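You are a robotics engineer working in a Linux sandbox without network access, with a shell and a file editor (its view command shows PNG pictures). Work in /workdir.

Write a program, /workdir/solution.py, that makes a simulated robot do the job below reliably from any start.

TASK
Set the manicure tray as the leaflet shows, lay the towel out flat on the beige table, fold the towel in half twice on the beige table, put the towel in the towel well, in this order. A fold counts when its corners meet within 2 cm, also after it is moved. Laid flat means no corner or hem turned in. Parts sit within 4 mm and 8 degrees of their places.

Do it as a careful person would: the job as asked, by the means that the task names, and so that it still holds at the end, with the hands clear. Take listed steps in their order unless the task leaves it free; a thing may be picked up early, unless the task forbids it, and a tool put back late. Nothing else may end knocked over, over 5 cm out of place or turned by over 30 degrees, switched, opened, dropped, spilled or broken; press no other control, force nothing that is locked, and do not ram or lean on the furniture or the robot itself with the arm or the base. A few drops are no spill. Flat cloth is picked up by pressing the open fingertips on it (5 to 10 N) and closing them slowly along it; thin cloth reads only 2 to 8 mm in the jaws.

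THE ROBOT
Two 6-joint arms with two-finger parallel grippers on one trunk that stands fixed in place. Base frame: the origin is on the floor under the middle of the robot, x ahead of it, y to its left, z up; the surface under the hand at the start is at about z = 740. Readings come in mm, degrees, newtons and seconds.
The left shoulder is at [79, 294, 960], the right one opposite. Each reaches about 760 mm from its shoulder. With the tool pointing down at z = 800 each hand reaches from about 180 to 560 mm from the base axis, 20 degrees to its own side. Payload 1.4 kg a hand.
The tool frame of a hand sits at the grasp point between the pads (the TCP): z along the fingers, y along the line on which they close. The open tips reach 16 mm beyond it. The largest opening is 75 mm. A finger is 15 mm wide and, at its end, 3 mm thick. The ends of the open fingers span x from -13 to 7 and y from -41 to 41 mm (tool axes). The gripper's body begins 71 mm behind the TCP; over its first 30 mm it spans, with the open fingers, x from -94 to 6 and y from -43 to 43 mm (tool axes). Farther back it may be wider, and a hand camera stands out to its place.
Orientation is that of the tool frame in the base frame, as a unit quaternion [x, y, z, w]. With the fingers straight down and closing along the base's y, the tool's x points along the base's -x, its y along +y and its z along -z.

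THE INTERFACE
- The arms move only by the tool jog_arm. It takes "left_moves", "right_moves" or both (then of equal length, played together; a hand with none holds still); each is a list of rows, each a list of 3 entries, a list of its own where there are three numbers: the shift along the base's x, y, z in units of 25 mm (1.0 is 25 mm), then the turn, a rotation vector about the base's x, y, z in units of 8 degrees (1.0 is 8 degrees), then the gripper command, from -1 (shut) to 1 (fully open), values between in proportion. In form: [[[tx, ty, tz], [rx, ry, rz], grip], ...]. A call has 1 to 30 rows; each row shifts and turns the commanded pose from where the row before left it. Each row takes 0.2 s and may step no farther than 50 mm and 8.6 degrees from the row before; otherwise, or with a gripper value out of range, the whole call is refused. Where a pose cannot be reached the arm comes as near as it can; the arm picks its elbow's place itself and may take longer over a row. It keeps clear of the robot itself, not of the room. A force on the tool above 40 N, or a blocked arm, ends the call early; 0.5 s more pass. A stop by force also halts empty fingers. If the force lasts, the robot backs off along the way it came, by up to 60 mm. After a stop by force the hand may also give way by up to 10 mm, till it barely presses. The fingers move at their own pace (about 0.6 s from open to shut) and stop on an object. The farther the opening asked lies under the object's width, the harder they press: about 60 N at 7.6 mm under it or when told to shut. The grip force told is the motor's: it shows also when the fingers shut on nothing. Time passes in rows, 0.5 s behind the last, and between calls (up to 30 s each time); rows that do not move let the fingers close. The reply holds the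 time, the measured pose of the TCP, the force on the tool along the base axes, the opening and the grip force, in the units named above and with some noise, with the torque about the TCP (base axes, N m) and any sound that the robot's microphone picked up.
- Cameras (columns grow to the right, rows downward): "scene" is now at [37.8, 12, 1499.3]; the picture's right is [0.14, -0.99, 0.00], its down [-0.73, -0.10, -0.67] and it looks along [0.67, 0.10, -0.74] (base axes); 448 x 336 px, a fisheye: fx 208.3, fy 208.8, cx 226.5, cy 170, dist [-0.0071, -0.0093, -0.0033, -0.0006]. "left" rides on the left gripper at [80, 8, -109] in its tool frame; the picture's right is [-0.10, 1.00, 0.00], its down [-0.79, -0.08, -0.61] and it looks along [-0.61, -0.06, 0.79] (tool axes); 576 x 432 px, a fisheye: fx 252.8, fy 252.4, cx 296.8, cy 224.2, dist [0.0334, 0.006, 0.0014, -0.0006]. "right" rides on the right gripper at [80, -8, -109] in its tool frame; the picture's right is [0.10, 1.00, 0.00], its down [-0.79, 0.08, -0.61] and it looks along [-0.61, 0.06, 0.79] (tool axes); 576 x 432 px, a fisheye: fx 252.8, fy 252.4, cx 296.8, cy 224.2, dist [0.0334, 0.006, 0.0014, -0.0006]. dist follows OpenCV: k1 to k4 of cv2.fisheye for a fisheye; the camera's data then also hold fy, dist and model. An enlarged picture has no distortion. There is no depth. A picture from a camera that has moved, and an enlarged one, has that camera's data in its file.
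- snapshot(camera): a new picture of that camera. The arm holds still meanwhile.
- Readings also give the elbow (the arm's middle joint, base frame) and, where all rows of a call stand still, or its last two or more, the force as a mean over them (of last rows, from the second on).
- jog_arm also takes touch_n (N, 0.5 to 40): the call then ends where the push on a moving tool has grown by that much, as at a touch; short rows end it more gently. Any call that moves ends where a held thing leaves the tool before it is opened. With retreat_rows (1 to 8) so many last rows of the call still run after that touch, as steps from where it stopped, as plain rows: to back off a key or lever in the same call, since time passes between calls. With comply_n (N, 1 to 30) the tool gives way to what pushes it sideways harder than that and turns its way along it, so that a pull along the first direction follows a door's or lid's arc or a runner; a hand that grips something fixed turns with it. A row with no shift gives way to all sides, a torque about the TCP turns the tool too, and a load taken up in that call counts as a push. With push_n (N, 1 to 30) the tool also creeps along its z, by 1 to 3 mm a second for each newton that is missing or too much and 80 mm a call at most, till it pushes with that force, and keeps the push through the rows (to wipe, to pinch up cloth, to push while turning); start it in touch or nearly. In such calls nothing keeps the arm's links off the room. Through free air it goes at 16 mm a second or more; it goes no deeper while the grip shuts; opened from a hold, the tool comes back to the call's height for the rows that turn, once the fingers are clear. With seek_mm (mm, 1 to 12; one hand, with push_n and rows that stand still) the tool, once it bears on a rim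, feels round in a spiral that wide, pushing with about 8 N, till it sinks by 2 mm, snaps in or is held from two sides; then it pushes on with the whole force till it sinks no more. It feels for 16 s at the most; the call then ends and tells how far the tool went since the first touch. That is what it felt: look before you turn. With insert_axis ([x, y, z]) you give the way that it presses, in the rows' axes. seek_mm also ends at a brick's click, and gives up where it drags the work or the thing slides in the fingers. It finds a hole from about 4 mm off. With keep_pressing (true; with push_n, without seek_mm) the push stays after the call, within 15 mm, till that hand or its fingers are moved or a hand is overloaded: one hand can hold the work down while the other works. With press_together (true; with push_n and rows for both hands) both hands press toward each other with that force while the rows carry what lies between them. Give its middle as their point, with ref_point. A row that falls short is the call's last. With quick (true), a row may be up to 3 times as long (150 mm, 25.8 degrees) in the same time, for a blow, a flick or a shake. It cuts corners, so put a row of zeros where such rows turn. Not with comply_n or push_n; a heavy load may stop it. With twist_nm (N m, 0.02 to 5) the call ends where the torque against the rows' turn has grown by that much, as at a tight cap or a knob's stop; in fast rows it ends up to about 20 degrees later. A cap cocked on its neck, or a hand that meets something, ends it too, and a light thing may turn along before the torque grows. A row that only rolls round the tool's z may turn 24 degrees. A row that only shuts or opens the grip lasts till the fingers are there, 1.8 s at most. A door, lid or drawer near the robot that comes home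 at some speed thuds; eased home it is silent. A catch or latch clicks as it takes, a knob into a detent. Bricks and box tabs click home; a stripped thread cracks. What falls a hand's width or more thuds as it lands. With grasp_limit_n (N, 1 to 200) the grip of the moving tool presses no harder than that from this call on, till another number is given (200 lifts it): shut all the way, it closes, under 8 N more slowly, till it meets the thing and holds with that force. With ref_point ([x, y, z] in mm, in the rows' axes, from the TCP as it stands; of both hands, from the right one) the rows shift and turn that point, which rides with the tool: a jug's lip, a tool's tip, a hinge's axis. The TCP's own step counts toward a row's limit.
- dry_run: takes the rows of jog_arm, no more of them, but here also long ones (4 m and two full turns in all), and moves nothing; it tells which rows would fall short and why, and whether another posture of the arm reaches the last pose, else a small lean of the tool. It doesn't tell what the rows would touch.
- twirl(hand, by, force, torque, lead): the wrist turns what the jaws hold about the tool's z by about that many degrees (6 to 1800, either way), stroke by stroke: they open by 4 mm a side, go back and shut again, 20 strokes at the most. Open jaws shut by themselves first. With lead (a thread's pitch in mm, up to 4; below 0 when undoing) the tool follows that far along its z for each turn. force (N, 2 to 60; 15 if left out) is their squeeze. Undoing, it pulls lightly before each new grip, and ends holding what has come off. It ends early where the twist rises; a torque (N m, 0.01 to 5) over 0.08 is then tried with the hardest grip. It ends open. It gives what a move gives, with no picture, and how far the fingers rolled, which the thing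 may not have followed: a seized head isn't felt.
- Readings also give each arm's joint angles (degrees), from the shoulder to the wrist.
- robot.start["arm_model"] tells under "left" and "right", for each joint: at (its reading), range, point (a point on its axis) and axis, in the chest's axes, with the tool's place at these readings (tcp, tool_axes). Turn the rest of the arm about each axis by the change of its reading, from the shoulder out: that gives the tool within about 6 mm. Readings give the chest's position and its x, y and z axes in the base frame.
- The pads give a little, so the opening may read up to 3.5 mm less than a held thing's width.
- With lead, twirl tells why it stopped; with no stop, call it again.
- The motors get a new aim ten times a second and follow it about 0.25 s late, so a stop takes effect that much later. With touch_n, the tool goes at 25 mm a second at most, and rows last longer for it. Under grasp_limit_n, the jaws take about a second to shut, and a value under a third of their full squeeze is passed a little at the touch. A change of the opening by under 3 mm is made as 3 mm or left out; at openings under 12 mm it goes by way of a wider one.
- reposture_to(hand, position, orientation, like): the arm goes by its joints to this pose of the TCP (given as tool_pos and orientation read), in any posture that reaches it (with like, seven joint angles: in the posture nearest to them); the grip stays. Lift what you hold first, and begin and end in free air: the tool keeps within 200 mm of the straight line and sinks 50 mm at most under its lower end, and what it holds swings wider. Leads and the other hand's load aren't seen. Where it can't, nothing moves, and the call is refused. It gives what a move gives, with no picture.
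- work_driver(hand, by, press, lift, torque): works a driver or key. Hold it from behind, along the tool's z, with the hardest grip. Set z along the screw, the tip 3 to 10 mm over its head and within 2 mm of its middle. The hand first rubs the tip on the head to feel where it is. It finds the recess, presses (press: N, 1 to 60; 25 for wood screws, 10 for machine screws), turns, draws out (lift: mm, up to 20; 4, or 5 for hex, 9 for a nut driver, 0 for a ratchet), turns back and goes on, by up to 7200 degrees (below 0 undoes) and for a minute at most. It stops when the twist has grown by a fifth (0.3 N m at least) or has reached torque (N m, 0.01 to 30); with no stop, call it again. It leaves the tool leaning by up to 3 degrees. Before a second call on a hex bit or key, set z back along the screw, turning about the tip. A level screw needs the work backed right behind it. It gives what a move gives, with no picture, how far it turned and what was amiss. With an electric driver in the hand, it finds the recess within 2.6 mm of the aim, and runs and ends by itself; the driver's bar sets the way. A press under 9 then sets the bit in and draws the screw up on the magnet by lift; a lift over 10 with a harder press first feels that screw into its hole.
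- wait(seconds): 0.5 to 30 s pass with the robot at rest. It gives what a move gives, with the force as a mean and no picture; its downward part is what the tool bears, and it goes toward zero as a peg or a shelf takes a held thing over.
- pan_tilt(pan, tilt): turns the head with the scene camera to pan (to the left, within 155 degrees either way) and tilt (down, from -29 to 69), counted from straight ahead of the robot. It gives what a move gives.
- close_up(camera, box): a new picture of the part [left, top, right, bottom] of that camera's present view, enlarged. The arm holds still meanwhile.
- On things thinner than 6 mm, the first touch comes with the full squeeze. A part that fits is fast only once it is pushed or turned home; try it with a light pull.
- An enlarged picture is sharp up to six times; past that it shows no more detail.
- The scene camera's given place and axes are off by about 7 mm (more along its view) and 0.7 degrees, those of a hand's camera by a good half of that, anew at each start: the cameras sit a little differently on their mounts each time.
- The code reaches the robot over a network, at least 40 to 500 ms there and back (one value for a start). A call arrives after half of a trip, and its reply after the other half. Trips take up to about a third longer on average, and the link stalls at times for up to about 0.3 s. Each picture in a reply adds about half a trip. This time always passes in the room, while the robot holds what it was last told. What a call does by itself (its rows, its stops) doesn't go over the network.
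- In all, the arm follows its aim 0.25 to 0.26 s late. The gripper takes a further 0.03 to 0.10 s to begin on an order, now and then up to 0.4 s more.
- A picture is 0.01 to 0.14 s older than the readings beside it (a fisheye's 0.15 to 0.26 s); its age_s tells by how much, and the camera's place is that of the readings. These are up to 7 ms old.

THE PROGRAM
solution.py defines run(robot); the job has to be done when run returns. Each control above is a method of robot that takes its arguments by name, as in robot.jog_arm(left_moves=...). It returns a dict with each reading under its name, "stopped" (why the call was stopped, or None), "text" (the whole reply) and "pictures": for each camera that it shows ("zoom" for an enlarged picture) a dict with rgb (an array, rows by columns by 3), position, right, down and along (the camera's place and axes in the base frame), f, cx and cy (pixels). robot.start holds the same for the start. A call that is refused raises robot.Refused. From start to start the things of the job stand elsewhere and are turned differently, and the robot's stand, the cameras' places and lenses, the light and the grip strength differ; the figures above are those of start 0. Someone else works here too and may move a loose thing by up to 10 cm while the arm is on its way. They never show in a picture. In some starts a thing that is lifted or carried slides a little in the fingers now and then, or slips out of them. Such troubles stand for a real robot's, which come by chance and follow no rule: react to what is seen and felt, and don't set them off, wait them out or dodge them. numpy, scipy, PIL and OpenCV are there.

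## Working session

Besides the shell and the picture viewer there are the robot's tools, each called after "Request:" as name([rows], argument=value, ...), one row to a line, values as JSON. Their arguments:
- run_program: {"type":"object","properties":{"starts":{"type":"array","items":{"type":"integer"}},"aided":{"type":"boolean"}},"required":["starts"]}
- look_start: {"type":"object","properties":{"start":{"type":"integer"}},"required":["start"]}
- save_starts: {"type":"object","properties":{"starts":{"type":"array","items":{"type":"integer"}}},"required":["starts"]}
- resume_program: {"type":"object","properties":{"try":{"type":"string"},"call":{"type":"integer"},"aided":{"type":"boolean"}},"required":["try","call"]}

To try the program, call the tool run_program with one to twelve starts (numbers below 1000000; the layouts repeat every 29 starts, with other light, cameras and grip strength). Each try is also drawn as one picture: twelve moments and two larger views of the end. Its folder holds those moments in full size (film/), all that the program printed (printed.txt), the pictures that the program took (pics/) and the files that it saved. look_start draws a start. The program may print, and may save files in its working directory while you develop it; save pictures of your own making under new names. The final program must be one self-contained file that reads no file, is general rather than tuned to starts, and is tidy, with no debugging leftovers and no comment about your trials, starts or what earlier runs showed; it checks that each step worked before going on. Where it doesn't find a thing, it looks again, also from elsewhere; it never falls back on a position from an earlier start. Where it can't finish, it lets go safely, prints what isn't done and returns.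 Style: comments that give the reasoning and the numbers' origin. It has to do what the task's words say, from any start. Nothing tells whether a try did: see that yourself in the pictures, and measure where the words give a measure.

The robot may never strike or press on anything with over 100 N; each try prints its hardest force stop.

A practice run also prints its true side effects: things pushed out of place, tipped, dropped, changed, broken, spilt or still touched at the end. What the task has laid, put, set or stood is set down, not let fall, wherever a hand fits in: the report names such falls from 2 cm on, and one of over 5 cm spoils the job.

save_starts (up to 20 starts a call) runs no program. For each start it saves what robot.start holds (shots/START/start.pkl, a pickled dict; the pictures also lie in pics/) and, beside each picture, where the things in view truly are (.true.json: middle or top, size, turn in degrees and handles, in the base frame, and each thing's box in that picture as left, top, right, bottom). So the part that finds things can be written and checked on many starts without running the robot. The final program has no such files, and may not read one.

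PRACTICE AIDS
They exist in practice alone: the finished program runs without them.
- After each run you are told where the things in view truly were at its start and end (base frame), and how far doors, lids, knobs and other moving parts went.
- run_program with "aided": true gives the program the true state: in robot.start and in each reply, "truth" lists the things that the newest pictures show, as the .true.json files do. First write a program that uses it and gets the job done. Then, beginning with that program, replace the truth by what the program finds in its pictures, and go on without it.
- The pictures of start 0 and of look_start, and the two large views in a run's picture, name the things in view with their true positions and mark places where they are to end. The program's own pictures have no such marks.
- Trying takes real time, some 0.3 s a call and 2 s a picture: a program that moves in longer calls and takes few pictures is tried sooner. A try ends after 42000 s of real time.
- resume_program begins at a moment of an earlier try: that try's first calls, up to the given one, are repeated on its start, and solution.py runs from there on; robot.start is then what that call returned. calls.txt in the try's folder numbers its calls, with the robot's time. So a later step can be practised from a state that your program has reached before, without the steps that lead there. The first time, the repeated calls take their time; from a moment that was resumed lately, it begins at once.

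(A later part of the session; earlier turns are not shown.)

```bash
cd /workdir && cat src/n_towel.py
```

```text
TOWEL_LONG, TOWEL_SHORT = 332.0, 260.0
DEPTH, INSET = 40.0, 15.0                       # a corner is pinned this far behind its hem and from its side
HANG = TOWEL_LONG - DEPTH
TAUT = 4.0                                      # the hands carry a hem this much farther apart than they took it
LEFT_SHOULDER, HEAD, RIGHT_SHOULDER = np.array([[60.0, 300.0], [40.0, 0.0], [60.0, -300.0]])


class Outline:
    """The towel's outline on the table, in mm, with its pointed places."""

    def __init__(self, points):
        self.points = points                    # 1 mm apart, anticlockwise
        self.area = abs(cv2.contourArea(points.astype(np.float32)))
        self.middle = points.mean(0)

    def angles(self, span):
        """The inner angle at each point between the points span mm before and after it."""
        back, on = np.roll(self.points, span, 0) - self.points, np.roll(self.points, -span, 0) - self.points
        return np.degrees(np.arctan2(on[:, 0] * back[:, 1] - on[:, 1] * back[:, 0], (on * back).sum(1))) % 360

    def tips(self):
        sharp = self.angles(6) + self.angles(10) + self.angles(18)
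        least = sharp == ndimage.minimum_filter1d(sharp, 41, mode="wrap")
        return [Tip(self, k) for k in np.nonzero(least & (self.angles(10) < 140))[0]]

    def end(self, way):
        """The tip that lies farthest that way; a sharp one may lie 30 mm short of a blunt one."""
        return max(self.tips() + [Tip(self, (self.points @ way).argmax())], key=lambda tip: tip.xy @ way + 30 * (tip.angle < 110))

    def nearest(self, xy):
        return np.linalg.norm(self.points - xy, axis=1).argmin()

    def edge_hold(self, k):
        """A hold on a straight side, where one layer lies or two."""
        inward = left_of(unit(self.points[(k + 25) % len(self.points)] - self.points[k - 25]))
        return self.points[k] + DEPTH * inward, inward, DEPTH + 14, 1.5, 20

    def stretch(self, first, last):
        """The points from one index on to another."""
        return self.points[np.arange(first, first + (last - first) % len(self.points) + 1) % len(self.points)]

    def bow(self, first, last):
        """How far the outline from one tip on to another strays from the straight line."""
        return np.abs((self.stretch(first.index, last.index) - first.xy) @ left_of(unit(last.xy - first.xy))).max()

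    def rectangle(self):
        """Middle, the axis nearest to the base's x, and the sizes along and across it."""
        middle, sizes, turn = cv2.minAreaRect(self.points.astype(np.float32))
        swap = abs(wrap(turn, 180)) > 45
        return np.array(middle), rz(wrap(turn, 90))[:2, 0], np.array(sizes[::-1] if swap else sizes)

    def sides(self):
        """Like rectangle, for a folded towel: the axis is square to the crease at the far side, and the left and
        right sides are as they run in the near half, since the tube at a crease stands 15 mm high and seems to jut out."""
        middle, ahead, (length, width) = self.rectangle()
        u, v = ((self.points - middle) @ np.c_[ahead, left_of(ahead)]).T
        crease = (u > length / 4) & (np.abs(v) < width / 2 - 25)
        ahead = unit(ahead - np.polyfit(v[crease], u[crease], 1)[0] * left_of(ahead))
        u, v = ((self.points - middle) @ np.c_[ahead, left_of(ahead)]).T
        left, right = (np.median(v[(np.abs(u + length / 4 - 8) < length / 4 - 8) & (v * side > 40)]) for side in (1, -1))
        return middle + (left + right) / 2 * left_of(ahead), ahead, np.array([length, left - right])


class Tip:
    """A pointed place on an outline. It is crisp if two straight hems meet there squarely."""

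    def __init__(self, outline, index):
        self.index, self.xy = index, outline.points[index]
        before, after = outline.stretch(index - 45, index - 8), outline.stretch(index + 8, index + 45)
        self.inward = unit(unit(before[20] - self.xy) + unit(after[-21] - self.xy))
        if self.inward @ left_of(after[0] - before[-1]) < 0:
            self.inward = -self.inward
        self.hems = ways = unit(before[:10].mean(0) - before[-10:].mean(0)), unit(after[-10:].mean(0) - after[:10].mean(0))
        self.angle = math.degrees(math.acos(np.clip(ways[0] @ ways[1], -1, 1)))
        blunt = max(abs((self.xy - side.mean(0)) @ left_of(way)) for side, way in zip((before, after), ways))
        self.crisp = bool(abs(self.angle - 90) < 17 and blunt < 5)

    def holds(self):
        """Holds that close across the tip, where it is wider than the open jaws."""
        return [(mm, self.xy + mm * self.inward, left_of(self.inward), 46.0, 0, 90) for mm in (32, 50)]


class Hem:
    """Two corners, in the outline's order, by which the hands can hang the towel up, and the ways to hold each.

    A hold is (inset from the end, place, inward, opening, layers, give). The best ones sweep one layer up from
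    the hem of a corner that lies square; the others close on a point near the tip, from any side."""

    def __init__(self, first, last):
        self.length = np.linalg.norm(last.xy - first.xy)
        along = (last.xy - first.xy) / self.length
        self.inward, self.ends = left_of(along), []
        for tip, way, (own_way, own_inward) in ((first, along, first.hems[::-1]), (last, -along, last.hems)):
            square = [(mm, tip.xy + DEPTH * own_inward + mm * own_way, own_inward, DEPTH + 14, 1, 30) for mm in (INSET, 30, 48)]
            self.ends.append(square * int(tip.crisp and own_way @ way > 0.7)
                             + [(0.7 * hold[0], hold[1], self.inward, *hold[3:]) for hold in tip.holds()])
        # The right hand takes the end that is nearer to it.
        self.sense = 1 if np.linalg.norm(first.xy - RIGHT_SHOULDER) > np.linalg.norm(last.xy - RIGHT_SHOULDER) else -1
        self.ends = self.ends[::-self.sense]
        self.holds = self.across = self.beside = None
        self.skim = 0.0


def begun_hem(outline):
    """The hem that runs to the left from a heap's nearest corner.

    It is followed for 195 mm, well short of its other corner, where the next hem lies
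    beneath. As it may be turned under there, two layers are taken."""
    corner = outline.end(np.array([-1.0, 0.0]))
    before = np.linalg.norm(outline.stretch(corner.index + 1, corner.index)[::-1] - corner.xy, axis=1)
    end = Tip(outline, (corner.index - (before > min(195, before.max() - 5)).argmax()) % len(before))
    hem = Hem(end, corner)
    hem.ends[int(hem.sense > 0)] = [(TOWEL_SHORT - 1.06 * hem.length, end.xy + 27 * hem.inward, hem.inward, 56.0, 2, 30)]
    return hem


def hems_from(outline, corner):
    """The hems from a known corner to the crisp tips that point at it, the shortest first."""
    tips = [tip for tip in outline.tips() if tip.crisp and 190 < np.linalg.norm(tip.xy - corner.xy) < TOWEL_LONG + 20
            and max(way @ unit(corner.xy - tip.xy) for way in tip.hems) > 0.8]
    hems = [Hem(tip, corner) if tip.inward @ left_of(corner.xy - tip.xy) > 0 else Hem(corner, tip) for tip in tips]
    return sorted(hems, key=lambda hem: hem.length)


def whole_hems(outline):
    """The short hems that show from corner to corner, the nearest first. A wavy one is up to 28 mm shorter."""
    tips = [tip for tip in outline.tips() if tip.crisp]
    hems = [Hem(a, b) for a in tips for b in tips if -28 < np.linalg.norm(a.xy - b.xy) - TOWEL_SHORT < 22
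            and outline.bow(a, b) < 22 and a.hems[1] @ unit(b.xy - a.xy) > 0.85 and b.hems[0] @ unit(a.xy - b.xy) > 0.85]
    return sorted(hems, key=lambda hem: -hem.inward[0])


class Site:
    """A place for the flat towel: its near right corner, and the ways along and across it."""

    def __init__(self, origin, ahead):
        self.origin, self.ahead, self.left = np.array(origin), np.array(ahead), left_of(ahead)

    def at(self, along, across):
        return self.origin + along * self.ahead + across * self.left

    def reach(self, radius):
        """How far along the right hem the right hand gets, within this radius of its shoulder."""
        d = self.at(0, INSET) - RIGHT_SHOULDER
        return math.sqrt(max(radius ** 2 - (d @ self.left) ** 2, 0.0)) - d @ self.ahead


def sites(rig, length):
    """Sites between the tray and the wall with their costs, the best first.

    They are turned so that the right hand reaches along all of one: it gets 740 mm from its
    shoulder in the air, and 650 mm on the table."""
    x, y, turn = combinations(np.arange(230, 365, 10.0), np.arange(0, 340, 8.0), np.arange(-20, 11, 5.0))
    axes, origin = rz(turn), np.c_[x, y, np.full(len(x), CLOTH_Z)]

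    def place(along, across):
        return origin + along * axes[..., 0] + across * axes[..., 1]

    border = np.array([place(u, 0) for u in range(0, length + 1, 30)] + [place(u, v) for u in (0, length) for v in range(0, 261, 52)])
    things = np.min([solid.distance(border) for name, solid in rig.room.solids.items() if name != "wall"], (0, 1))
    front, wall = border[..., 0].min(0) - rig.front, rig.side - border[..., 1].max(0)
    short = [(740 - np.linalg.norm(place(length, INSET)[:, :2] - RIGHT_SHOULDER, axis=1), 1.0), (things - 30, 0.4), (front - 28, 0.5),
             (630 - np.linalg.norm(place(DEPTH, INSET)[:, :2] - RIGHT_SHOULDER, axis=1), 2.0), (wall - 50, np.where(x < rig.front + 215, 1.0, 0.3)),
             (things - 10, 20.0), (front - 12, 5.0), (wall - 10, 5.0), (x - 245, 0.3), (-turn, 0.5 * (length > TOWEL_LONG))]
    cost = 0.3 * np.abs(turn) + 0.05 * x + 0.01 * y - sum(weight * np.minimum(room, 0) for room, weight in short)
    return [(cost[k], Site(origin[k, :2], axes[k, :2, 0])) for k in np.argsort(cost)[:200]]


class Towel:
    def __init__(self, rig):
        self.rig, self.hands = rig, ClothHands(rig)
        self.left, self.right = rig.arms["left"], rig.arms["right"]
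        self.site = self.patch = self.plan = None

    def choose_site(self):
        """A site at which both hands can take the near corners, even if these land 15 mm off."""
        best = np.inf, None
        for cost, site in sites(self.rig, 360):
            for arm, across in ((self.right, INSET), (self.left, TOWEL_SHORT - INSET)):
                for along, off in ((DEPTH - 15, -8), (DEPTH + 15, 15)):
                    ways = cost < best[0] and self.hands.pinches(arm, site.at(along, across + off), site.ahead, DEPTH + 14, 1, 30)
                    cost += 0.1 * ways[0].cost if ways else 40
            best = min(best, (cost, site), key=lambda choice: choice[0])
        return best[1]

    @staticmethod
    def purple(rgb, table):
        c = log_colour(rgb) - table
        return np.minimum(c[..., 2] - c[..., 1], 3 * (c[..., 0] - c[..., 1]) + 0.3)

    def look(self, z=CLOTH_Z - 1):
        self.rig.rest_both()
        return self.rig.look_round(lambda: self.see(z))

    def rough_plan(self):
        return Plan(self.rig.overview(), (100, -700), (950, 640), CLOTH_Z, 4.0)

    def see(self, z=CLOTH_Z - 1):
        rig, plan = self.rig, self.rough_plan()
        self.patch = self.purple(plan.rgb, rig.table_colour()) > 0.25
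        rough = self.outline(plan, rig.table_colour()).points
        low, high = rough.min(0) - 25, rough.max(0) + 25
        view = rig.close_view(np.array([[x, y, CLOTH_Z] for x in (low[0], high[0]) for y in (low[1], high[1])]), 0)
        self.plan = Plan(view, low, high, z, 0.7)
        return self.outline(self.plan, rig.table_colour())

    def still_there(self):
        """Raises if over 15 square cm of purple now show more than 16 mm from where it was seen."""
        now = self.purple(self.rough_plan().rgb, self.rig.table_colour()) > 0.4
        if (ndimage.binary_opening(now, iterations=2) & ~ndimage.binary_dilation(self.patch, iterations=4)).sum() > 95:
            raise Trouble("the towel has been moved")

    def outline(self, plan, table):
        """The outline of the largest purple patch, drawn half way between its colour and the table's."""
        score = cv2.GaussianBlur(self.purple(plan.rgb, table) * plan.seen, (0, 0), 0.8)
        level = 0.5 * np.median(score[score > 0.3]) if (score > 0.3).any() else 1.0
        rings = cv2.findContours((score > level).astype(np.uint8), cv2.RETR_EXTERNAL, cv2.CHAIN_APPROX_NONE)[0]
        ring = max(rings, key=cv2.contourArea, default=None)
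        if ring is None or cv2.contourArea(ring) * plan.mm ** 2 < 2000:
            raise Trouble("the towel is not in view")
        ring = ring[:, 0] if cv2.contourArea(ring, oriented=True) > 0 else ring[::-1, 0]
        ring = ndimage.gaussian_filter1d(plan.to_mm(ring), 1.2, axis=0, mode="wrap")
        along = np.r_[0, np.cumsum(np.linalg.norm(np.diff(np.vstack([ring, ring[:1]]), axis=0), axis=1))]
        return Outline(np.array([np.interp(np.arange(0, along[-1]), along[:-1], c, period=along[-1]) for c in ring.T]).T)

    def set_back(self, outline, corner, along, outward):
        """How far the top layer's edge lies behind the outermost one, beside a corner of the folded towel.

        Its shadow ends in the innermost rise of light; with none in sight, the edges are flush."""
        u, v = ((outline.points - corner) @ np.c_[along, outward]).T
        places, depths = np.arange(18.0, 46.0), np.arange(-3, 34, 0.5)
        edge = np.array([v[np.abs(u - mm) < 1.5].max() for mm in places])
        points = corner + places[:, None, None] * along + (edge[:, None] - depths)[..., None] * outward
        light = cv2.remap(log_colour(self.plan.rgb).mean(-1), self.plan.to_px(points).astype(np.float32), None, cv2.INTER_LINEAR)
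        rise = 2 * ndimage.gaussian_filter1d(light.mean(0), 2, order=1)
        edges = depths[(rise == ndimage.maximum_filter1d(rise, 5)) & (rise > 0.03) & (depths > 2.5)]
        # It lies about 8.5 mm higher, and so seems to lean away from the head, which is 750 mm up. Its blur adds 1.7 mm.
        return max(edges, default=0.0) + 8.5 * (corner - HEAD) @ outward / 750 - 1.7

    def is_flat(self, outline):
        sizes = np.sort(outline.rectangle()[2])
        return (sum(tip.crisp for tip in outline.tips()) == 4 and outline.area > 0.92 * sizes.prod()
                and outline.area > 0.955 * TOWEL_LONG * TOWEL_SHORT)

    def plan_hem(self, hem, site=None):
        """Picks a hold for each hand such that both fit at once; tells whether there is such a pair."""
        site, hands = site or self.site, self.hands
        goals = [(site.at(DEPTH + 15, across), hem.sense * site.ahead) for across in (INSET, TOWEL_SHORT - INSET)]
        best = np.inf
        for right_inset, *right in hem.ends[0]:
            # The best pinch at each pitch: the steeper ones leave the left hand more room.
            for pinch in list({way.pitch: way for way in hands.pinches(self.right, *right, goals[0])[::-1]}.values())[::-1]:
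                joints = [self.right.inverse(*pose) for pose in (pinch.hover(), pinch.pose(10.0))]
                centres, radii = arm_shapes(self.right, joints, pinch.opening)
                shapes = [(centres[:, k], radii + 3) for k in (0, 1)]
                for left_inset, *left in hem.ends[1]:
                    # Each mm of cloth that hangs beyond a hand counts like one of crowding.
                    cost = pinch.cost + 2 * (right_inset + left_inset) + 60 * ((not right[3]) + (not left[3]))
                    ways = hands.pinches(self.left, *left, goals[1], shapes) if cost + 8 < best else []
                    if ways and cost + ways[0].cost < best:
                        best, hem.beside = cost + ways[0].cost, shapes
                        hem.holds = {self.right: (*right, goals[0]), self.left: (*left, goals[1])}
                        hem.across = {self.right: right_inset, self.left: TOWEL_SHORT + TAUT - left_inset}
        return best < np.inf

    def take_hem(self, hem):
        self.hands.take(self.left, *hem.holds[self.left], hem.beside, self.still_there, hem.skim)
        self.hands.take(self.right, *hem.holds[self.right], check=self.still_there, skim=hem.skim)
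        self.hands.carry({arm: [self.hands.holding(arm) + 60 * UP] for arm in hem.holds}, 22)

    def carry_hem(self, hem, way, step, level=0, still=2, site=None):
        """Both hands take the held hem through points given as (along the site, height)."""
        site = site or self.site
        ways = {arm: np.array([at(site.at(along, hem.across[arm]), TABLE_Z + height)
                               for along, height in way]) for arm in (self.right, self.left)}
        # High up, the left hand has to pass the window sill.
        high = (ways[self.left][:, 2] > 900) & (ways[self.left][:, 0] < self.rig.front + 290)
        ways[self.left][high, 1] = np.minimum(ways[self.left][high, 1], self.rig.side - 66)
        self.hands.carry(ways, step, {arm: hem.sense * site.ahead for arm in ways}, level, still)

    def lay_down(self, hem, hang):
        """Lays what hangs from both hands toward the robot, dragging it a little to smooth it."""
        far = min(hang + 95, self.site.reach(738))
        self.carry_hem(hem, [(far / 2, HANG + 55), (far, hang + 40)], 24, still=4)
        self.carry_hem(hem, [(far - 5, hang + 10), (far - 150, hang - 55), (DEPTH + 60, 70), (DEPTH + 2, DROP)], 16, 1)
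        self.hands.settle()
        self.hands.let_go({self.right: -self.site.ahead, self.left: -self.site.ahead})

    def lay_flat(self, hem):
        self.take_hem(hem)
        self.lay_down(hem, HANG)

    def lay_across(self, hem):
        """Hangs the towel from any two corners and lays it down: then a hem runs ahead from the right one."""
        self.take_hem(hem)
        span = np.linalg.norm(self.hands.holding(self.left) - self.hands.holding(self.right))
        hem.across = {self.right: 25.0, self.left: min(35 + span, max(self.rig.side - 60 - self.site.origin[1], 245))}
        self.lay_down(hem, 265.0)

    def turn_over(self, hem):
        """Hangs the towel from a short hem and lays it away from the robot: the free hem comes to lie near.

        The way falls slowly at first, so that the free hem trails and is not overrun."""
        self.take_hem(hem)
        self.carry_hem(hem, [(40, HANG + 60), (-20, HANG + 60)], 24, still=4)
        far, end = min(HANG + 20, self.site.reach(730)), min(HANG + 20, self.site.reach(675))
        self.carry_hem(hem, [(-10, HANG + 25), (180, HANG - 50), (far, max(60, HANG + 60 - far)), (end, 16)], 16, 1)
        self.hands.let_go({self.right: self.site.ahead, self.left: self.site.ahead}, 40.0)

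    def pull(self, hold, way, turn):
        """The left hand drags the towel along the table by one hold, and turns with it."""
        arm, inward = self.left, rz(turn)[:2, :2] @ hold[1]
        self.hands.take(arm, *hold, check=self.still_there)
        start = self.hands.holding(arm)[:2]
        self.hands.carry({arm: [at(start + 15 * unit(way), TABLE_Z + 22), at(start + way, TABLE_Z + DROP)]}, 14, {arm: inward}, 1)
        self.hands.let_go({arm: -inward * (hold[3] > 0)})

    def crowding(self, points, room, front):
        """By how many mm these points (any number of sets) lack so much room to things, and to the table's front."""
        rig, raised = self.rig, np.concatenate([points, np.full_like(points[..., :1], CLOTH_Z)], -1)
        things = np.min([solid.distance(raised) for solid in rig.room.solids.values()], 0)
        return np.maximum(np.maximum(room - things, rig.front + front - points[..., 0]), 0).max(-1)

    def out_of_reach(self, ends):
        """Roughly by how many mm two hands fail to get at these pairs of points."""
        ends = np.stack([ends, ends[..., ::-1, :]])
        right, left = ends[..., 0, :], ends[..., 1, :]
        lacks = [np.linalg.norm(right - RIGHT_SHOULDER, axis=-1) - 590, np.linalg.norm(left - LEFT_SHOULDER, axis=-1) - 560,
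                 255 - np.linalg.norm(left - LEFT_SHOULDER, axis=-1), 285 - ends[..., 0].min(-1),
                 2 * (np.abs(wrap(direction(left - right) - 65)) - 45)]
        return (np.maximum(lacks, 0).sum(0) + 2.5 * self.crowding(ends, 60, 55)).min(0)

    def plan_shift(self, outline, hem):
        """The pull that brings the hem best within reach of both hands, or None.

        The towel slides as one sheet, and the point that trails is its centre of percussion."""
        ends = np.array([end[0][1] for end in hem.ends])
        gyration = np.mean(np.sum((outline.points - outline.middle) ** 2, 1)) / 2
        holds = [hold[1:] for end in hem.ends for hold in end[:2]]
        holds += [outline.edge_hold(k) for k in np.nonzero(outline.angles(45) > 160)[0][::35]]
        holds = [(hold, outline.middle - r * gyration / (r @ r)) for hold in holds for r in [hold[0] - outline.middle]]
        askew, length = combinations(np.arange(-60, 61, 10.0), np.arange(30, 201, 15.0))
        best = self.out_of_reach(ends) + 2 * self.crowding(outline.points[::20], 15, 15) - 5, None
        for hold, trailing in holds:
            lever = hold[0] - trailing
            ways = length[:, None] * (rz(askew)[:, :2, :2] @ unit(lever))
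            turns = askew - 2 * np.degrees(np.arctan(np.tan(np.radians(askew / 2)) * np.exp(-length / np.linalg.norm(lever))))
            moved = (hold[0] + ways)[:, None] + (np.vstack([ends, hold[0], outline.points[::20]]) - hold[0]) @ rz(-turns)[:, :2, :2]
            cost = (self.out_of_reach(moved[:, :2]) + self.crowding(moved[:, 2:3], 60, 45) + 2 * self.crowding(moved[:, 3:], 15, 15)
                    + np.maximum(np.linalg.norm(moved[:, 2] - LEFT_SHOULDER, axis=1) - 600, 0) + 0.06 * length + 0.1 * np.abs(askew))
            k = cost.argmin()
            ways_in = cost[k] < best[0] and self.hands.pinches(self.left, *hold)
            if ways_in and cost[k] + 0.1 * ways_in[0].cost < best[0]:
                best = cost[k] + 0.1 * ways_in[0].cost, (hold, ways[k], turns[k])
        return best[1]

    def shift(self, *pull):
        self.pull(*pull)

    def smooth(self, outline):
        """Drags a towel that is nearly flat by one short hem: waves and rolled hems behind it run out.

        It goes away from the robot if it lies near, else back to the site."""
        middle, ahead, (length, _) = outline.rectangle()
        short = self.site.at(length / 2 + 20, TOWEL_SHORT / 2) - middle
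        way = short if short @ ahead < -45 else ahead * np.clip(2 * (TOWEL_LONG - length) + 60, 70, 130)
        self.pull(outline.edge_hold(outline.nearest(middle + ahead * np.sign(way @ ahead) * length / 2)), way, 0.0)

    def draw_out(self, hold, skim=0.0):
        """Hangs the towel from one point and lays it toward the robot. What hung lowest, and now trails, is a corner.

        The hanging cone is stiff and slants by up to 170 mm the way it lay, so the hand turns it to point ahead."""
        arm, site = self.left, self.site
        far, turned = site.at(min(400, 690 - site.origin[0]), 150), {arm: site.left}
        self.hands.take(arm, *hold, (site.at(200, 100), site.left), check=self.still_there, skim=skim)
        start = self.hands.holding(arm)
        self.hands.carry({arm: [start + 60 * UP, at(0.7 * start[:2] + 0.3 * far, TABLE_Z + 340), at(far, TABLE_Z + 420)]}, 26, turned, still=4)
        way = [at(far - 90 * site.ahead, TABLE_Z + 290), at(site.at(105, 65), TABLE_Z + 80), at(site.at(55, 50), TABLE_Z + 22)]
        self.hands.carry({arm: way}, 20, turned)
        self.hands.let_go({arm: -site.ahead}, 40.0, 12.0)

    def draw_corner(self, hold, skim=0.0):
        """The same by a corner, so that the opposite corner trails."""
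        self.draw_out(hold, skim)

    def next_step(self, outline, done, folded):
        """What the towel's outline allows next, and with what; done are the steps so far, None for a failed one.

        A pinch takes all the layers under it, so only tips are pinched, and each step bares those for the next:
        any tip, a corner, two opposite corners, the corners of a long hem, of a short one, and of the other short one."""
        last, ahead = done[-1] if done else None, self.site.ahead
        length, width = outline.rectangle()[2]
        if (outline.area > 0.8 * TOWEL_LONG * TOWEL_SHORT and length > width and not self.is_flat(outline)
                and (last == self.lay_flat or done[-2:] == [self.lay_flat, self.smooth])):
            return self.smooth, (outline,)
        hems = whole_hems(outline) * (done[-2:] != [None] * 2 and not folded)
        for hem in hems:
            if self.plan_hem(hem):
                if hem.sense > 0 and all(hold[3] for hold in hem.holds.values()) and done[-2:] != [self.lay_flat] * 2:
                    return self.lay_flat, (hem,)
                if done[-3:] != [self.turn_over] * 3:
                    return self.turn_over, (hem,)
        pull = hems and outline.area > 0.5 * TOWEL_LONG * TOWEL_SHORT and done[-3:] != [self.shift] * 3 and self.plan_shift(outline, hems[0])
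        if pull:
            return self.shift, pull
        if not folded and len(done) < 3 and set(done) <= {None, self.shift}:
            hem = begun_hem(outline)
            if self.plan_hem(hem):
                return self.turn_over, (hem,)
            # The corner is out of the right hand's reach, or lies on the tray: it trails when the hem is drawn away.
            corner, hold, goal = hem.ends[0][-1][1], hem.ends[1][0][1:], self.site.at(130, 225)
            if self.hands.pinches(self.left, *hold):
                return self.shift, (hold, goal - hold[0], wrap(direction(goal - corner) - direction(hold[0] - corner)))
        if last in (self.draw_corner, self.lay_across) and done[-3:] != [self.lay_across] * 3:
            corner = outline.end(-ahead - 0.7 * self.site.left)
            hems = hems_from(outline, corner)
            for hem in hems + [Hem(corner, outline.end(ahead))]:
                if hem.length > 190 and self.plan_hem(hem):
                    # Bowed, a long hem still spans 285 mm.
                    return self.turn_over if hem in hems and hem.length < 274 else self.lay_across, (hem,)
        tips = sorted(outline.tips(), key=lambda tip: -np.linalg.norm(tip.xy - outline.middle))
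        corners = [outline.end(ahead)] * (last in (self.draw_out, self.draw_corner)) + [tip for tip in tips if tip.crisp] * (not folded)
        choices = [(step, hold) for step, some in ((self.draw_corner, corners), (self.draw_out, tips)) for tip in some
                   for hold in [hold[1:] for hold in tip.holds() if self.hands.pinches(self.left, *hold[1:])][:1]]
        choices.append((self.draw_out, (outline.middle, self.site.left, 60.0, 0, 90)))
        # After each failed step the next hold is tried.
        failed = len(done) - max((k + 1 for k, step in enumerate(done) if step), default=0)
        step, hold = choices[failed % len(choices)]
        return step, (hold,)

    def put_down(self):
        """After a mishap: lowers what is still held on to the table, and lets go."""
        for arm in list(self.hands.held):
            if arm.opening < EMPTY:
                self.hands.let_go({arm: np.zeros(2)}, 40.0)
        held = list(self.hands.held)
        if held and max(self.hands.holding(arm)[2] for arm in held) > TABLE_Z + 40:
            if len(held) == 2:
                self.hands.let_go({held.pop(held.index(self.right)): np.zeros(2)}, 40.0)
            arm, end = held[0], self.site.at(60, 90 if held[0] is self.left else 30)
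            self.rig.go_rest("right" if arm is self.left else "left")
            height = self.hands.holding(arm)[2] - TABLE_Z
            far = end + self.site.ahead * min(height, 200)
            self.hands.carry({arm: [at(far, TABLE_Z + max(height, 60)), at(end, TABLE_Z + 20)]}, 20)
        if held:
            self.hands.let_go({arm: np.zeros(2) for arm in held}, 40.0)
```

```bash
cd /workdir && cat src/m_cloth.py && cat src/z_main.py && cat b.sh bf.sh sm.sh && cat exp33.py
```

```text
CLOTH_Z = TABLE_Z + 4.0                         # the top of one layer
LAYER = 3.0                                     # one layer's thickness under a finger
# Let go from this height, a pinched loop springs open; on the table it would stay as a wave or roll under.
DROP = 34.0


class Pinch:
    """Where the hand stands as it closes on cloth.

    On a heap (no layers given) both fingers close on xy. At a hem the inner finger
    pins the layers at xy while the outer one sweeps along the table and pushes them up.
    If that one skims so many mm over the table, the layers under it stay where they are."""

    def __init__(self, xy, inward, yaw, pitch, opening, layers):
        self.xy, self.inward, self.opening, self.layers = np.array(xy[:2]), inward, opening, layers
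        self.yaw, self.pitch, self.R, self.edge = yaw, pitch, tool_R(yaw, pitch), np.clip(0.6 * pitch - 3, -9, 6)
        self.hold = np.array([self.edge, 0.0, 13.0])        # where the cloth leaves the fingers (tool axes)
        self.cost = self.askew = self.skim = 0.0

    def pose(self, width):
        # The hand leans so that both fingers bear, till the cloth has buckled up between them.
        width = max(width, 5.0 + 2 * LAYER * self.layers)
        turn = rot(np.cross(self.inward, UP) * math.asin((LAYER * self.layers - self.skim) / max(width, 0.6 * self.opening)))
        middle = at(self.xy, TABLE_Z + LAYER * max(self.layers, 1)) - turn @ self.inward * width / 2 * (self.layers > 0)
        return middle - turn @ self.R @ [self.edge, 0, TIP], turn @ self.R

    def hover(self):
        p, R = self.pose(self.opening)
        return p + 45 * UP, R

    def turned(self, inward):
        """The tool's axes once the cloth is turned, lying level, to run along inward."""
        return rz(direction(inward) - direction(self.inward) + self.askew) @ self.R

    def closing(self, inward):
        return direction(self.turned(inward)[:, 1])


class Postures:
    """Ways for an arm to hold cloth at about one point, with their costs."""

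    def __init__(self, points, axes, joints, gaps, cost=None, shapes=None):
        self.points, self.axes, self.joints, self.gaps, self.cost, self.shapes = points, axes, joints, gaps, cost, shapes


class Carriage:
    """The postures in which an arm can hold cloth along a way, and the best run through them."""

    PITCH, ROLL, SPIN = combinations([-20, -10, 0, 12, 25, 38, 50, 62, 75, 90], [-40, -25, -12, 0, 12, 25, 40], range(-108, 109, 18))
    # Where the hand has no room, the cloth may be held this far off the way.
    DODGES = np.array([[0, 0, 0], [0, 15, 8], [0, -15, 0], [0, 0, 25], [-30, 10, 0], [0, 15, 45], [-60, 15, 10], [0, 0, 75]], float)

    LEANS = np.array([ry(a) @ rx(b) for a in (-30, -20, -10, 0, 10, 20, 30) for b in (-12, 0, 12)])

    def __init__(self, room, arm, pinch, points, inward, level):
        self.layers = [Postures(points[:1], arm.pose()[1][None], arm.joints()[None], room.gaps_to_things(arm, [arm.joints()], 10.0)[0])]
        hold, wanted = pinch.hold, pinch.R if inward is None else pinch.turned(inward)
        for k, point in enumerate(points[1:], 1):
            R = np.vstack([tool_R(arm.heading(point), self.PITCH, self.ROLL) @ rz(self.SPIN), wanted @ self.LEANS])
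            # Jaws that end turned against the cloth, or that slant it, leave it twisted.
            late = (k / (len(points) - 1)) ** 4
            slant, turn = np.degrees(np.arccos(np.clip(R[:, 2] @ wanted[2], -1, 1))), wrap(direction(R[..., 1]) - direction(wanted[:, 1]))
            awkward = (0, late, 1)[level] * 0.025 * slant ** 2 + (inward is not None) * late * (0.02 * turn ** 2 + 0.5 * (level > 0) * np.abs(turn))
            found = []
            for dodge in self.DODGES:
                joints = arm.inverse(point + dodge - R @ hold, R)
                # Only postures that the arm can get to from the last point are worth testing.
                some = (arm.margin(joints) > 3) & (spatial.distance.cdist(joints, self.layers[-1].joints, "chebyshev").min(1) < 45)
                if some.any():
                    gaps, (centres, radii) = room.gaps_to_things(arm, joints[some], 10.0)
                    cost = awkward[some] + strain(arm, joints[some]) + nearness(gaps) + (0.4 + 0.6 * late) * np.linalg.norm(dodge)
                    best = np.argsort(cost)[:400]
                    found.append((np.tile(point + dodge, (len(best), 1)), R[some][best], joints[some][best], gaps[best],
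                                  cost[best], centres[:, best].swapaxes(0, 1)))
                    if cost.min() < 25 + 0.7 * np.linalg.norm(dodge):
                        break
            if not found:
                raise NoWay("the cloth cannot be carried so far")
            *columns, centres = map(np.concatenate, zip(*found))
            self.layers.append(Postures(*columns, (centres.swapaxes(0, 1), radii)))
        self.keys = self.shapes = None

    def choose(self, others=None, caution=0.0):
        """Picks tool axes that change little and keep clear of the other arm's shapes."""
        best, backs = np.zeros(1), []
        for k, (last, layer) in enumerate(zip(self.layers, self.layers[1:])):
            turn = np.arccos(np.clip((layer.axes.reshape(-1, 9) @ last.axes.reshape(-1, 9).T - 1) / 2, -1, 1))
            # The camera, 150 mm from the cloth, must not swing farther than there is room at both ends.
            swing = np.clip(150 * turn - np.clip(layer.gaps[:, None], 8, None) - np.clip(last.gaps, 8, None), 0, None)
            total = (best + 0.008 * np.degrees(turn) ** 2 + 0.05 * swing ** 2
                     + 0.002 * spatial.distance.cdist(layer.joints, last.joints, "sqeuclidean"))
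            best = total.min(1) + layer.cost + (nearness(gaps_between(layer.shapes, others[k]) - caution) if others else 0)
            backs.append(total.argmin(1))
        k, self.keys, self.shapes = best.argmin(), [], []
        for layer, back in zip(self.layers[:0:-1], backs[::-1]):
            self.keys.insert(0, (layer.points[k], layer.axes[k]))
            self.shapes.insert(0, (layer.shapes[0][:, k], layer.shapes[1]))
            k = back[k]
        self.keys.insert(0, (self.layers[0].points[0], self.layers[0].axes[0]))


class ClothHands:
    """Pinching, carrying and letting go of cloth with one hand or both."""

    def __init__(self, rig):
        self.rig, self.room = rig, rig.room
        self.held = {}                          # the pinch of each arm that holds cloth
        self.ends = {}

    def pinches(self, arm, xy, inward, opening, layers=0, give=40, end=None, beside=()):
        """The ways to pinch at xy, closing within give degrees of inward, the best first.

        With end, (place, inward), the wrist must also have room to turn the cloth that way;
        beside are the shapes of the other arm where that is to come."""
        found = []
        for off, sense, pitch in zip(*combinations(range(-give, give + 1, 10), (-90, 90), (-30, -20, -10, 0, 10, 20, 30, 38, 44, 49))):
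            way = rz(off) @ at(inward, 0)
            pinch = Pinch(xy, way, direction(way) + sense, pitch, opening, layers)
            pinch.askew, pinch.cost = off, 16 * (off / max(give, 1)) ** 2 + 0.012 * pitch ** 2 * (1.5 if pitch < 0 else 1)
            if end:
                pinch.cost += min(0.1 * max(abs(wrap(pinch.closing(end[1]) - 90 - arm.heading(end[0]))) - 95, 0) ** 2, 120)
            found.append(pinch)
        costs = np.array([pinch.cost for pinch in found])
        for width, poses in ((opening, [p.hover() for p in found]), (opening, [p.pose(opening) for p in found]),
                             (10.0, [p.pose(10.0) for p in found])):
            joints = arm.inverse(*map(np.array, zip(*poses)))
            costs[arm.margin(joints) < 2] = np.inf
            some = costs < 300
            if some.any():
                gaps, shapes = self.room.gaps_to_things(arm, joints[some], width)
                for other in [self.room.other_arm(arm), *beside]:
                    gaps = np.minimum(gaps, gaps_between(shapes, other))
                costs[some] += (nearness(gaps) + strain(arm, joints[some])) / 3
        if end and layers and some.any():
            # A hand that has to slant at the end lets its corner fall some mm off.
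            R, holds = (np.array(column)[some] for column in zip(*[(pinch.turned(end[1]), pinch.hold) for pinch in found]))
            joints = arm.inverse(at(end[0], TABLE_Z + DROP) - np.einsum("kij,kj->ki", R, holds), R)
            costs[some] += np.minimum(nearness(self.room.gaps_to_things(arm, joints, 10.0)[0]) + strain(arm, joints), 20)
        for pinch, cost in zip(found, costs):
            pinch.cost = cost
        return [found[k] for k in np.argsort(costs) if costs[k] < 300]

    def take(self, arm, xy, inward, opening, layers=0, give=40, end=None, beside=(), check=None, skim=0.0):
        """Pinches the cloth; jaws that stay empty try again, wider and deeper.

        A heap looks longer than it is by its height's shadow, so there they try nearer to the head."""
        for more in (0.0, 7.0, 14.0):
            ways = self.pinches(arm, xy + more * (inward if layers else -3 * unit(xy)), inward, min(opening + more, 75.0), layers, give, end, beside)
            for pinch in ways[:2] + ways[3::4][:4]:
                pinch.skim = skim
                try:
                    down = [arm.inverse(*pinch.pose(mm)) for mm in (pinch.opening, 10.0)]
                    self.room.travel(arm, arm.inverse(*pinch.hover()), pinch.opening, then=down)
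                    break
                except NoWay:
                    continue
            else:
                raise Trouble("the %s hand cannot get at the cloth" % arm.hand)
            if check and not more:
                check()
            self.held[arm] = pinch
            width = self.pinch(arm, pinch)
            if EMPTY + 0.5 < width < 12 + 2 * layers:
                return pinch
            self.let_go({arm: np.zeros(2)}, width + 30)
            if width > 12:
                # From a thick bunch the towel would stand out sideways and sweep over the tray.
                raise Trouble("the %s hand took a whole bunch" % arm.hand)
        raise Trouble("the %s hand got no cloth" % arm.hand)

    def pinch(self, arm, pinch):
        """Presses the open tips on the cloth and closes them slowly; returns what the jaws read."""
        p, R = pinch.pose(pinch.opening)
        arm.through([(p + 12 * UP, R)], step=12.0)
        arm.settle(p + 12 * UP, R, mm=1.5, tries=2)
        way = arm.commands(arm.solve(line([arm.pose(), (p, R)], 4.0)))
        push = arm.pressing([0, 0, -max(6.0, 3.5 + pinch.layers)])
        widths = list(np.arange(pinch.opening - 4, 4, -4.0)) + [0.0] * 3
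        closing = arm.commands(arm.solve([pinch.pose(mm) for mm in widths]), arm.inverse(p, R))
        try:
            drive({arm: (way + [way[-1] + push * k for k in (0.5, 1, 1)] + [q + push for q in closing],
                         [grip_for(mm) for mm in [pinch.opening] * (3 + len(way)) + widths])}, grasp_limit_n=200)
        except Trouble:
            if arm.opening >= EMPTY:
                raise
        return arm.opening

    def holding(self, arm):
        p, R = arm.pose()
        return p + R @ self.held[arm].hold

    def plan_carry(self, ways, spacing, step, inward, level):
        """True joint angles for each row, {arm: joints}, that take the cloth along its ways."""
        points = {arm: np.vstack([self.holding(arm), way]) for arm, way in ways.items()}
        length = np.max([np.linalg.norm(np.diff(p, axis=0), axis=1) for p in points.values()], 0)
        marks = np.concatenate([[0.0]] + [k + np.linspace(0, 1, int(mm / spacing) + 2)[1:] for k, mm in enumerate(length)])
        runs = {arm: Carriage(self.room, arm, self.held[arm], np.array([np.interp(marks, np.arange(len(p)), c) for c in p.T]).T,
                              inward and inward[arm], level) for arm, p in points.items()}
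        first, second = list(runs.values())[0], list(runs.values())[-1]
        if first is second:
            first.choose([self.room.other_arm(*ways)] * len(marks), self.room.caution)
        else:
            # Each arm in turn makes the best of where the other has chosen to be.
            second.choose()
            for one, other in ((first, second), (second, first)) * 2:
                one.choose(other.shapes, self.room.caution)
        keys = {arm: run.keys for arm, run in runs.items()}
        rows = np.max([[max(mm / step, deg / 6.0, 0.5) for mm, deg in map(pose_gap, way[:-1], way[1:])] for way in keys.values()], 0)
        ends = np.r_[0, np.cumsum(rows)]
        # Speed rises over the first three rows and falls over the last three, so that the cloth swings little.
        count = int(ends[-1]) + 4
        speed = np.minimum(1, np.minimum(np.arange(count) + 1, count - np.arange(count)) / 4)
        times = np.interp(np.cumsum(speed) / speed.sum() * ends[-1], ends, np.arange(len(ends)))
        poses = {arm: [between(way[k], way[k + 1], t - k) for t in times for k in [min(int(t), len(way) - 2)]] for arm, way in keys.items()}
        return {arm: arm.solve([(p - R @ self.held[arm].hold, R) for p, R in way]) for arm, way in poses.items()}

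    def carry(self, ways, step=20.0, inward=None, level=0, still=2, exact=False):
        """Takes the held cloth through points, {arm: points}, the hands in step with each other.

        With inward, {arm: direction}, the hands turn the cloth so; with level 1 it ends level, with 2 it stays so.
        With exact, nothing moves unless they can end within 18 mm and 15 degrees of what is asked."""
        for caution, spacing in ((0.0, 65.0), (10.0, 40.0), (24.0, 28.0)):
            with self.room.careful(caution):
                joints = self.plan_carry(ways, spacing, step, inward, level)
            gaps = [self.room.gaps_to_things(arm, [arm.joints()] + way, 10.0)[0] for arm, way in joints.items()]
            if all(g.min() > min(g[0], 6.0) - 5 for g in gaps) and allowed(joints):
                break
        else:
            raise NoWay("no clear way to carry the cloth")
        for arm, way in joints.items() if exact else ():
            (p, R), pinch = arm.forward(way[-1]), self.held[arm]
            if np.linalg.norm(p + R @ pinch.hold - ways[arm][-1]) > 18 or abs(wrap(direction(R[:, 1]) - pinch.closing(inward[arm]))) > 15:
                raise NoWay("the hand cannot bring the cloth there")
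        commands = {arm: arm.commands(way) for arm, way in joints.items()}
        self.ends = {arm: arm.forward(way[-1]) for arm, way in joints.items()}
        drive({arm: (way + way[-1:] * still, [arm.grip] * (len(way) + still)) for arm, way in commands.items()})
        if min(arm.opening for arm in ways) < EMPTY:
            raise Trouble("the cloth slipped out")

    def settle(self):
        """Makes up for what the hands have fallen short of the end of their last way."""
        for arm, pose in self.ends.items():
            arm.settle(*pose, mm=1.5, tries=2)

    def let_go(self, ways, opening=50.0, wipe=0.0):
        """Opens with the inner finger at rest, then wipes the hem outward and rises; {arm: outward}."""
        plans = {}
        for arm, outward in ways.items():
            p, R = arm.pose()
            out = at(outward, 0)
            spread = (opening - arm.opening) / 2 * abs(R[:, 1] @ out)
            offsets = [out * spread * t for t in (0.2, 0.5, 0.8, 1, 1)] + [out * (spread + wipe * t) + 8 * UP for t in (0, 0.33, 0.66, 1)]
            offsets += [offsets[-1] + mm * UP for mm in (10, 25, 45)]
            joints = [arm.joints()]
            least = min(self.room.gaps(arm, joints, opening)[0] - 1, 12.0)
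            for d in offsets:
                # Where a thing or a joint's limit is in the way, the hand only rises.
                here = arm.forward(joints[-1])[0]
                for q in (arm.inverse(p + d, R), arm.inverse(at(here, p[2] + d[2]), R), joints[-1]):
                    if arm.margin(q) > 0 and self.room.gaps(arm, [q], opening)[0] > least:
                        break
                joints.append(q)
            widths = arm.opening + (opening - arm.opening) * np.minimum(1, np.arange(1, len(joints)) / 3.5)
            plans[arm] = arm.commands(joints[1:]), [grip_for(mm) for mm in widths]
            self.held.pop(arm, None)
        drive(plans)


def run(robot):
    rig, undone = Rig(robot), ["setting the tray", "laying the towel flat, folding it and putting it in the well"]
    try:
        rig.calibrate()
        setting = Setting(rig)
        setting.set_all()
        if setting.held:
            raise Trouble("a part cannot be set down anywhere")
        setting.make_room()
        setting.stand_file_up()
        try:
            undone[1:] = [] if Folding(setting).finish() else ["bringing the towel's corners within 2 cm of each other"]
        except Trouble as trouble:
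            print("Stopped:", trouble)
        # The work beside the tray may have shaken it, so the parts are looked at once more.
        upright = setting.stand_file_up()
        rig.rest_both()
        setting.check_set()
        undone[:1] = ["standing the %s in its hole" % name for name in ORDER if not setting.is_set(name) or (name == "file" and not upright)]
    except (Trouble, robot.Refused) as trouble:
        print("Stopped:", trouble)
    with contextlib.suppress(Trouble, robot.Refused):
        rig.rest_both()
    print("Not done: %s." % "; ".join(undone) if undone else "Done.")
#!/bin/bash
cd /workdir; python - > /tmp/cals.py <<'E'
import glob,pickle,numpy as np
L=lambda x: x.tolist() if isinstance(x,np.ndarray) else [L(y) for y in x] if isinstance(x,(list,tuple)) else x
d={f.split('start')[1].split('/')[0]:L(pickle.load(open(f,'rb'))) for f in sorted(glob.glob('runs/*/cal.pkl'))}
print('CALS=%r'%list(d.values()))
E
cat /tmp/cals.py tools/devcloth.py $1 > /tmp/e.py; python tools/build.py /tmp/e.py $2
#!/bin/bash
# full job with logging
cd /workdir; (sed 's/^def run(/def main(/' src/z_main.py; cat ${1:-exp30.py}) > /tmp/full.py; ./b.sh /tmp/full.py $2
#!/bin/bash
# one-line summaries of a batch
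cd /workdir; b=${1:-$(ls runs | tail -1 | cut -c1-3)}; date
for d in $(ls -d runs/${b}_* | sort -t t -k3 -n); do s=${d#*start}; echo "== $s (L$((s%29))): $(grep -E ' call [0-9]+ t [0-9]+ \[\[' $d/log.txt | awk '{printf "%s ", $1}')"
grep -E 'PARTS|^Tray|STOP |EXC|CAP|^Towel|^Stopped|^Done|^Not done|DONE|TROUBLE' $d/log.txt | cut -c1-110 | tr '\n' '|'; echo
python3 - $d <<'P'
import sys,re
L=open(sys.argv[1]+'/log.txt').read().split('\n'); o=[]
for a,b in zip(L,L[1:]):
    if b.startswith('   GAPS'):
        g=sorted(map(float,re.search(r'\[(.*?)\]',b).group(1).split())); o.append('%s %d'%(a.split()[0][:6],g[1] if a.startswith('first') else g[-1]))
print('   gaps',*o)
P
done
def run(robot):
    robot=Counted(robot); rig=load_cal(robot); tell_stops(rig); S=fake_set(rig,robot)
    try:
        S.make_room(); F=Folding(S); T=F.towel; F.follow_tray(); spy(robot,T,False); watch(robot,T)
        print('site',T.site.origin,'%.0f'%direction(T.site.ahead),'fold',F.side,F.site.origin,'%.0f'%direction(F.site.ahead),rig.front,rig.side); capped(T,22); judge(F,int(robot.start['left_tool_pos'][0]*10)%2)
        F.finish(); print('DONE')
    except (Trouble,SystemError) as e: print('TROUBLE',e)
    except Exception:
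        import traceback; print('EXC',traceback.format_exc()[-700:])
```

```bash
cd /workdir && cat exp30.py; cat tools/build.py; cat tools/gaps.py; ls; ls runs | tail -15; df -h /workdir | tail -1
```

```text
def run(robot):
    # the real run(), with logging
    robot=Counted(robot); G=globals(); box={}
    cal=Rig.calibrate; si=Setting.__init__; fi=Folding.__init__; ft=Folding.choose_site
    def calibrate(rig): cal(rig); tell_stops(rig); print('calibrated t %d'%robot.t)
    def s_init(S,rig): si(S,rig); record(robot,S,False); box['S']=S
    def f_init(F,S):
        report(robot,S); fi(F,S); T=F.towel; spy(robot,T,False); watch(robot,T); capped(T,CAP); judge(F); box['T']=T
    def site(F):
        r=ft(F); T=F.towel; print('site',T.site.origin,'%.0f'%direction(T.site.ahead),'fold',r[0],r[1].origin,'%.0f'%direction(r[1].ahead),F.rig.front,F.rig.side); return r
    Rig.calibrate=calibrate; Setting.__init__=s_init; Folding.__init__=f_init; Folding.choose_site=site
    try: main(robot)
    except SystemError: print('CAP')
    except Exception:
        import traceback; print('EXC',traceback.format_exc()[-900:])
    if 'S' in box: report(robot,box['S'])
CAP=30
import sys,glob,zlib,base64
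# build.py experiment.py [checkpoint.pkl]
s=''.join(open(f).read() for f in sorted(glob.glob('/workdir/src/[a-y]_*.py')))+open('/workdir/tools/dev.py').read()
s+='\nSTATE=%r\n'%(base64.b64encode(zlib.compress(open(sys.argv[2],'rb').read())) if len(sys.argv)>2 else None)
s+=open(sys.argv[1]).read()
compile(s,'solution.py','exec')
open('/workdir/solution.py','w').write(s)
import symtable,builtins
top=symtable.symtable(s,'s','exec'); names={x.get_name() for x in top.get_symbols() if x.is_assigned() or x.is_imported() or x.is_namespace()}|set(dir(builtins))
def walk(t):
    for x in t.get_symbols():
        if x.is_global() and x.is_referenced() and x.get_name() not in names: print('UNDEFINED',x.get_name(),'in',t.get_name())
    for c in t.get_children(): walk(c)
walk(top)
# layer offsets: fold 1 (along, outward=toward stay side) of the stay and moved top corners; fold 2 and well relative to the bottom stay corner
import sys,re,glob,numpy as np
np.set_printoptions(precision=0,suppress=True)
for d in sorted(sum((glob.glob('/workdir/runs/%s_*'%b) for b in sys.argv[1:]),[]),key=lambda d:(d.split('/')[-1][:3],int(d.split('start')[1].split('_')[0]))):
    L=open(d+'/log.txt').read().split('\n'); side=None; out=[]; roles=None
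    for l in L:
        if l.startswith('site'): side=int(re.search(r'fold (-?1)',l).group(1))
        m=re.match(r'(first_fold|second_fold|put_in_well) call \d+ t \d+ (\[\[.*?\]\]).*rect \[ *(\d+)\. +(\d+)\.\]',l)
        if not m or side is None: continue
        c=np.array(eval(m.group(2)),float); rect=m.group(3)+'x'+m.group(4)
        if m.group(1)=='first_fold':
            o=np.argsort(c[:,1]); R,Lf=o[:2],o[2:]
            pair=lambda k: (k[0],k[1]) if c[k[0],2]<c[k[1],2] or (c[k[0],2]==c[k[1],2] and None) else (k[1],k[0])
            bl,tl=pair(Lf); br=[k for k in R if (k-bl)%2][0]; tr=[k for k in R if k!=br][0]
            left=c[bl,:2]-c[br,:2]; left/=np.linalg.norm(left); ah=np.array([left[1],-left[0]]); A=np.c_[ah,-side*left]
            roles=(br,tr,tl,bl) if side>0 else (bl,tl,tr,br)
            bs,ts,tm,bm=roles; out.append('F1 %s Ts%s Tm%s'%(rect,((c[ts]-c[bs])[:2]@A).round().astype(int).tolist(),((c[tm]-c[bm])[:2]@A).round().astype(int).tolist())); last=c
        elif roles:
            bs,ts,tm,bm=roles
            if m.group(1)=='put_in_well':
                # turn with the packet: from the corners to the middle
                mid=None
                for l2 in L:
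                    pass
                import pickle
                t=pickle.load(open(sorted(glob.glob(d+'/t[0-9][0-9].pkl'))[-1],'rb')); import cv2
                mid,sz,turn=cv2.minAreaRect(t[2].astype(np.float32)); u=np.array([np.cos(np.radians(turn)),np.sin(np.radians(turn))]); v=np.array([-u[1],u[0]])
                if sz[0]<sz[1]: u,v=v,u
                r=np.array(mid)-c[:,:2].mean(0); A=np.c_[u*np.sign(r@u),-v*np.sign(r@v)]
            rel=((c-c[bs])[:,:2]@A).round().astype(int); g=max(np.linalg.norm(a[:2]-b[:2]) for a in c for b in c)
            out.append('%s %s Ts%s Tm%s Bm%s z%d =%d'%('F2' if m.group(1)[0]=='s' else 'W',rect,rel[ts].tolist(),rel[tm].tolist(),rel[bm].tolist(),c[bm,2]-c[bs,2],g))
    print(d.split('start')[1],'%+d'%(side or 0),' | '.join(out).replace(', ',','))
b.sh
bf.sh
e.sh
exp1.py
exp10.py
exp11.py
exp12.py
exp13.py
exp14.py
exp15.py
exp16.py
exp17.py
exp18.py
exp19.py
exp2.py
exp20.py
exp21.py
exp22.py
exp23.py
exp24.py
exp25.py
exp26.py
exp27.py
exp28.py
exp3.py
exp30.py
exp31.py
exp32.py
exp33.py
exp4.py
exp5.py
exp6.py
exp7.py
exp8.py
exp9.py
last.sh
lg.sh
lib21.py
pics
runs
s.sh
shots
sm.sh
solution.py
src
st.sh
start0
tools
v
var.sh
065_start1
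066_start1
067_start0
068_start0
068_start10
068_start14
068_start2
068_start21
068_start23
068_start26
068_start3
068_start5
068_start7
068_start8
068_start9
/dev/vda        252G   10G   72G  13% /
```

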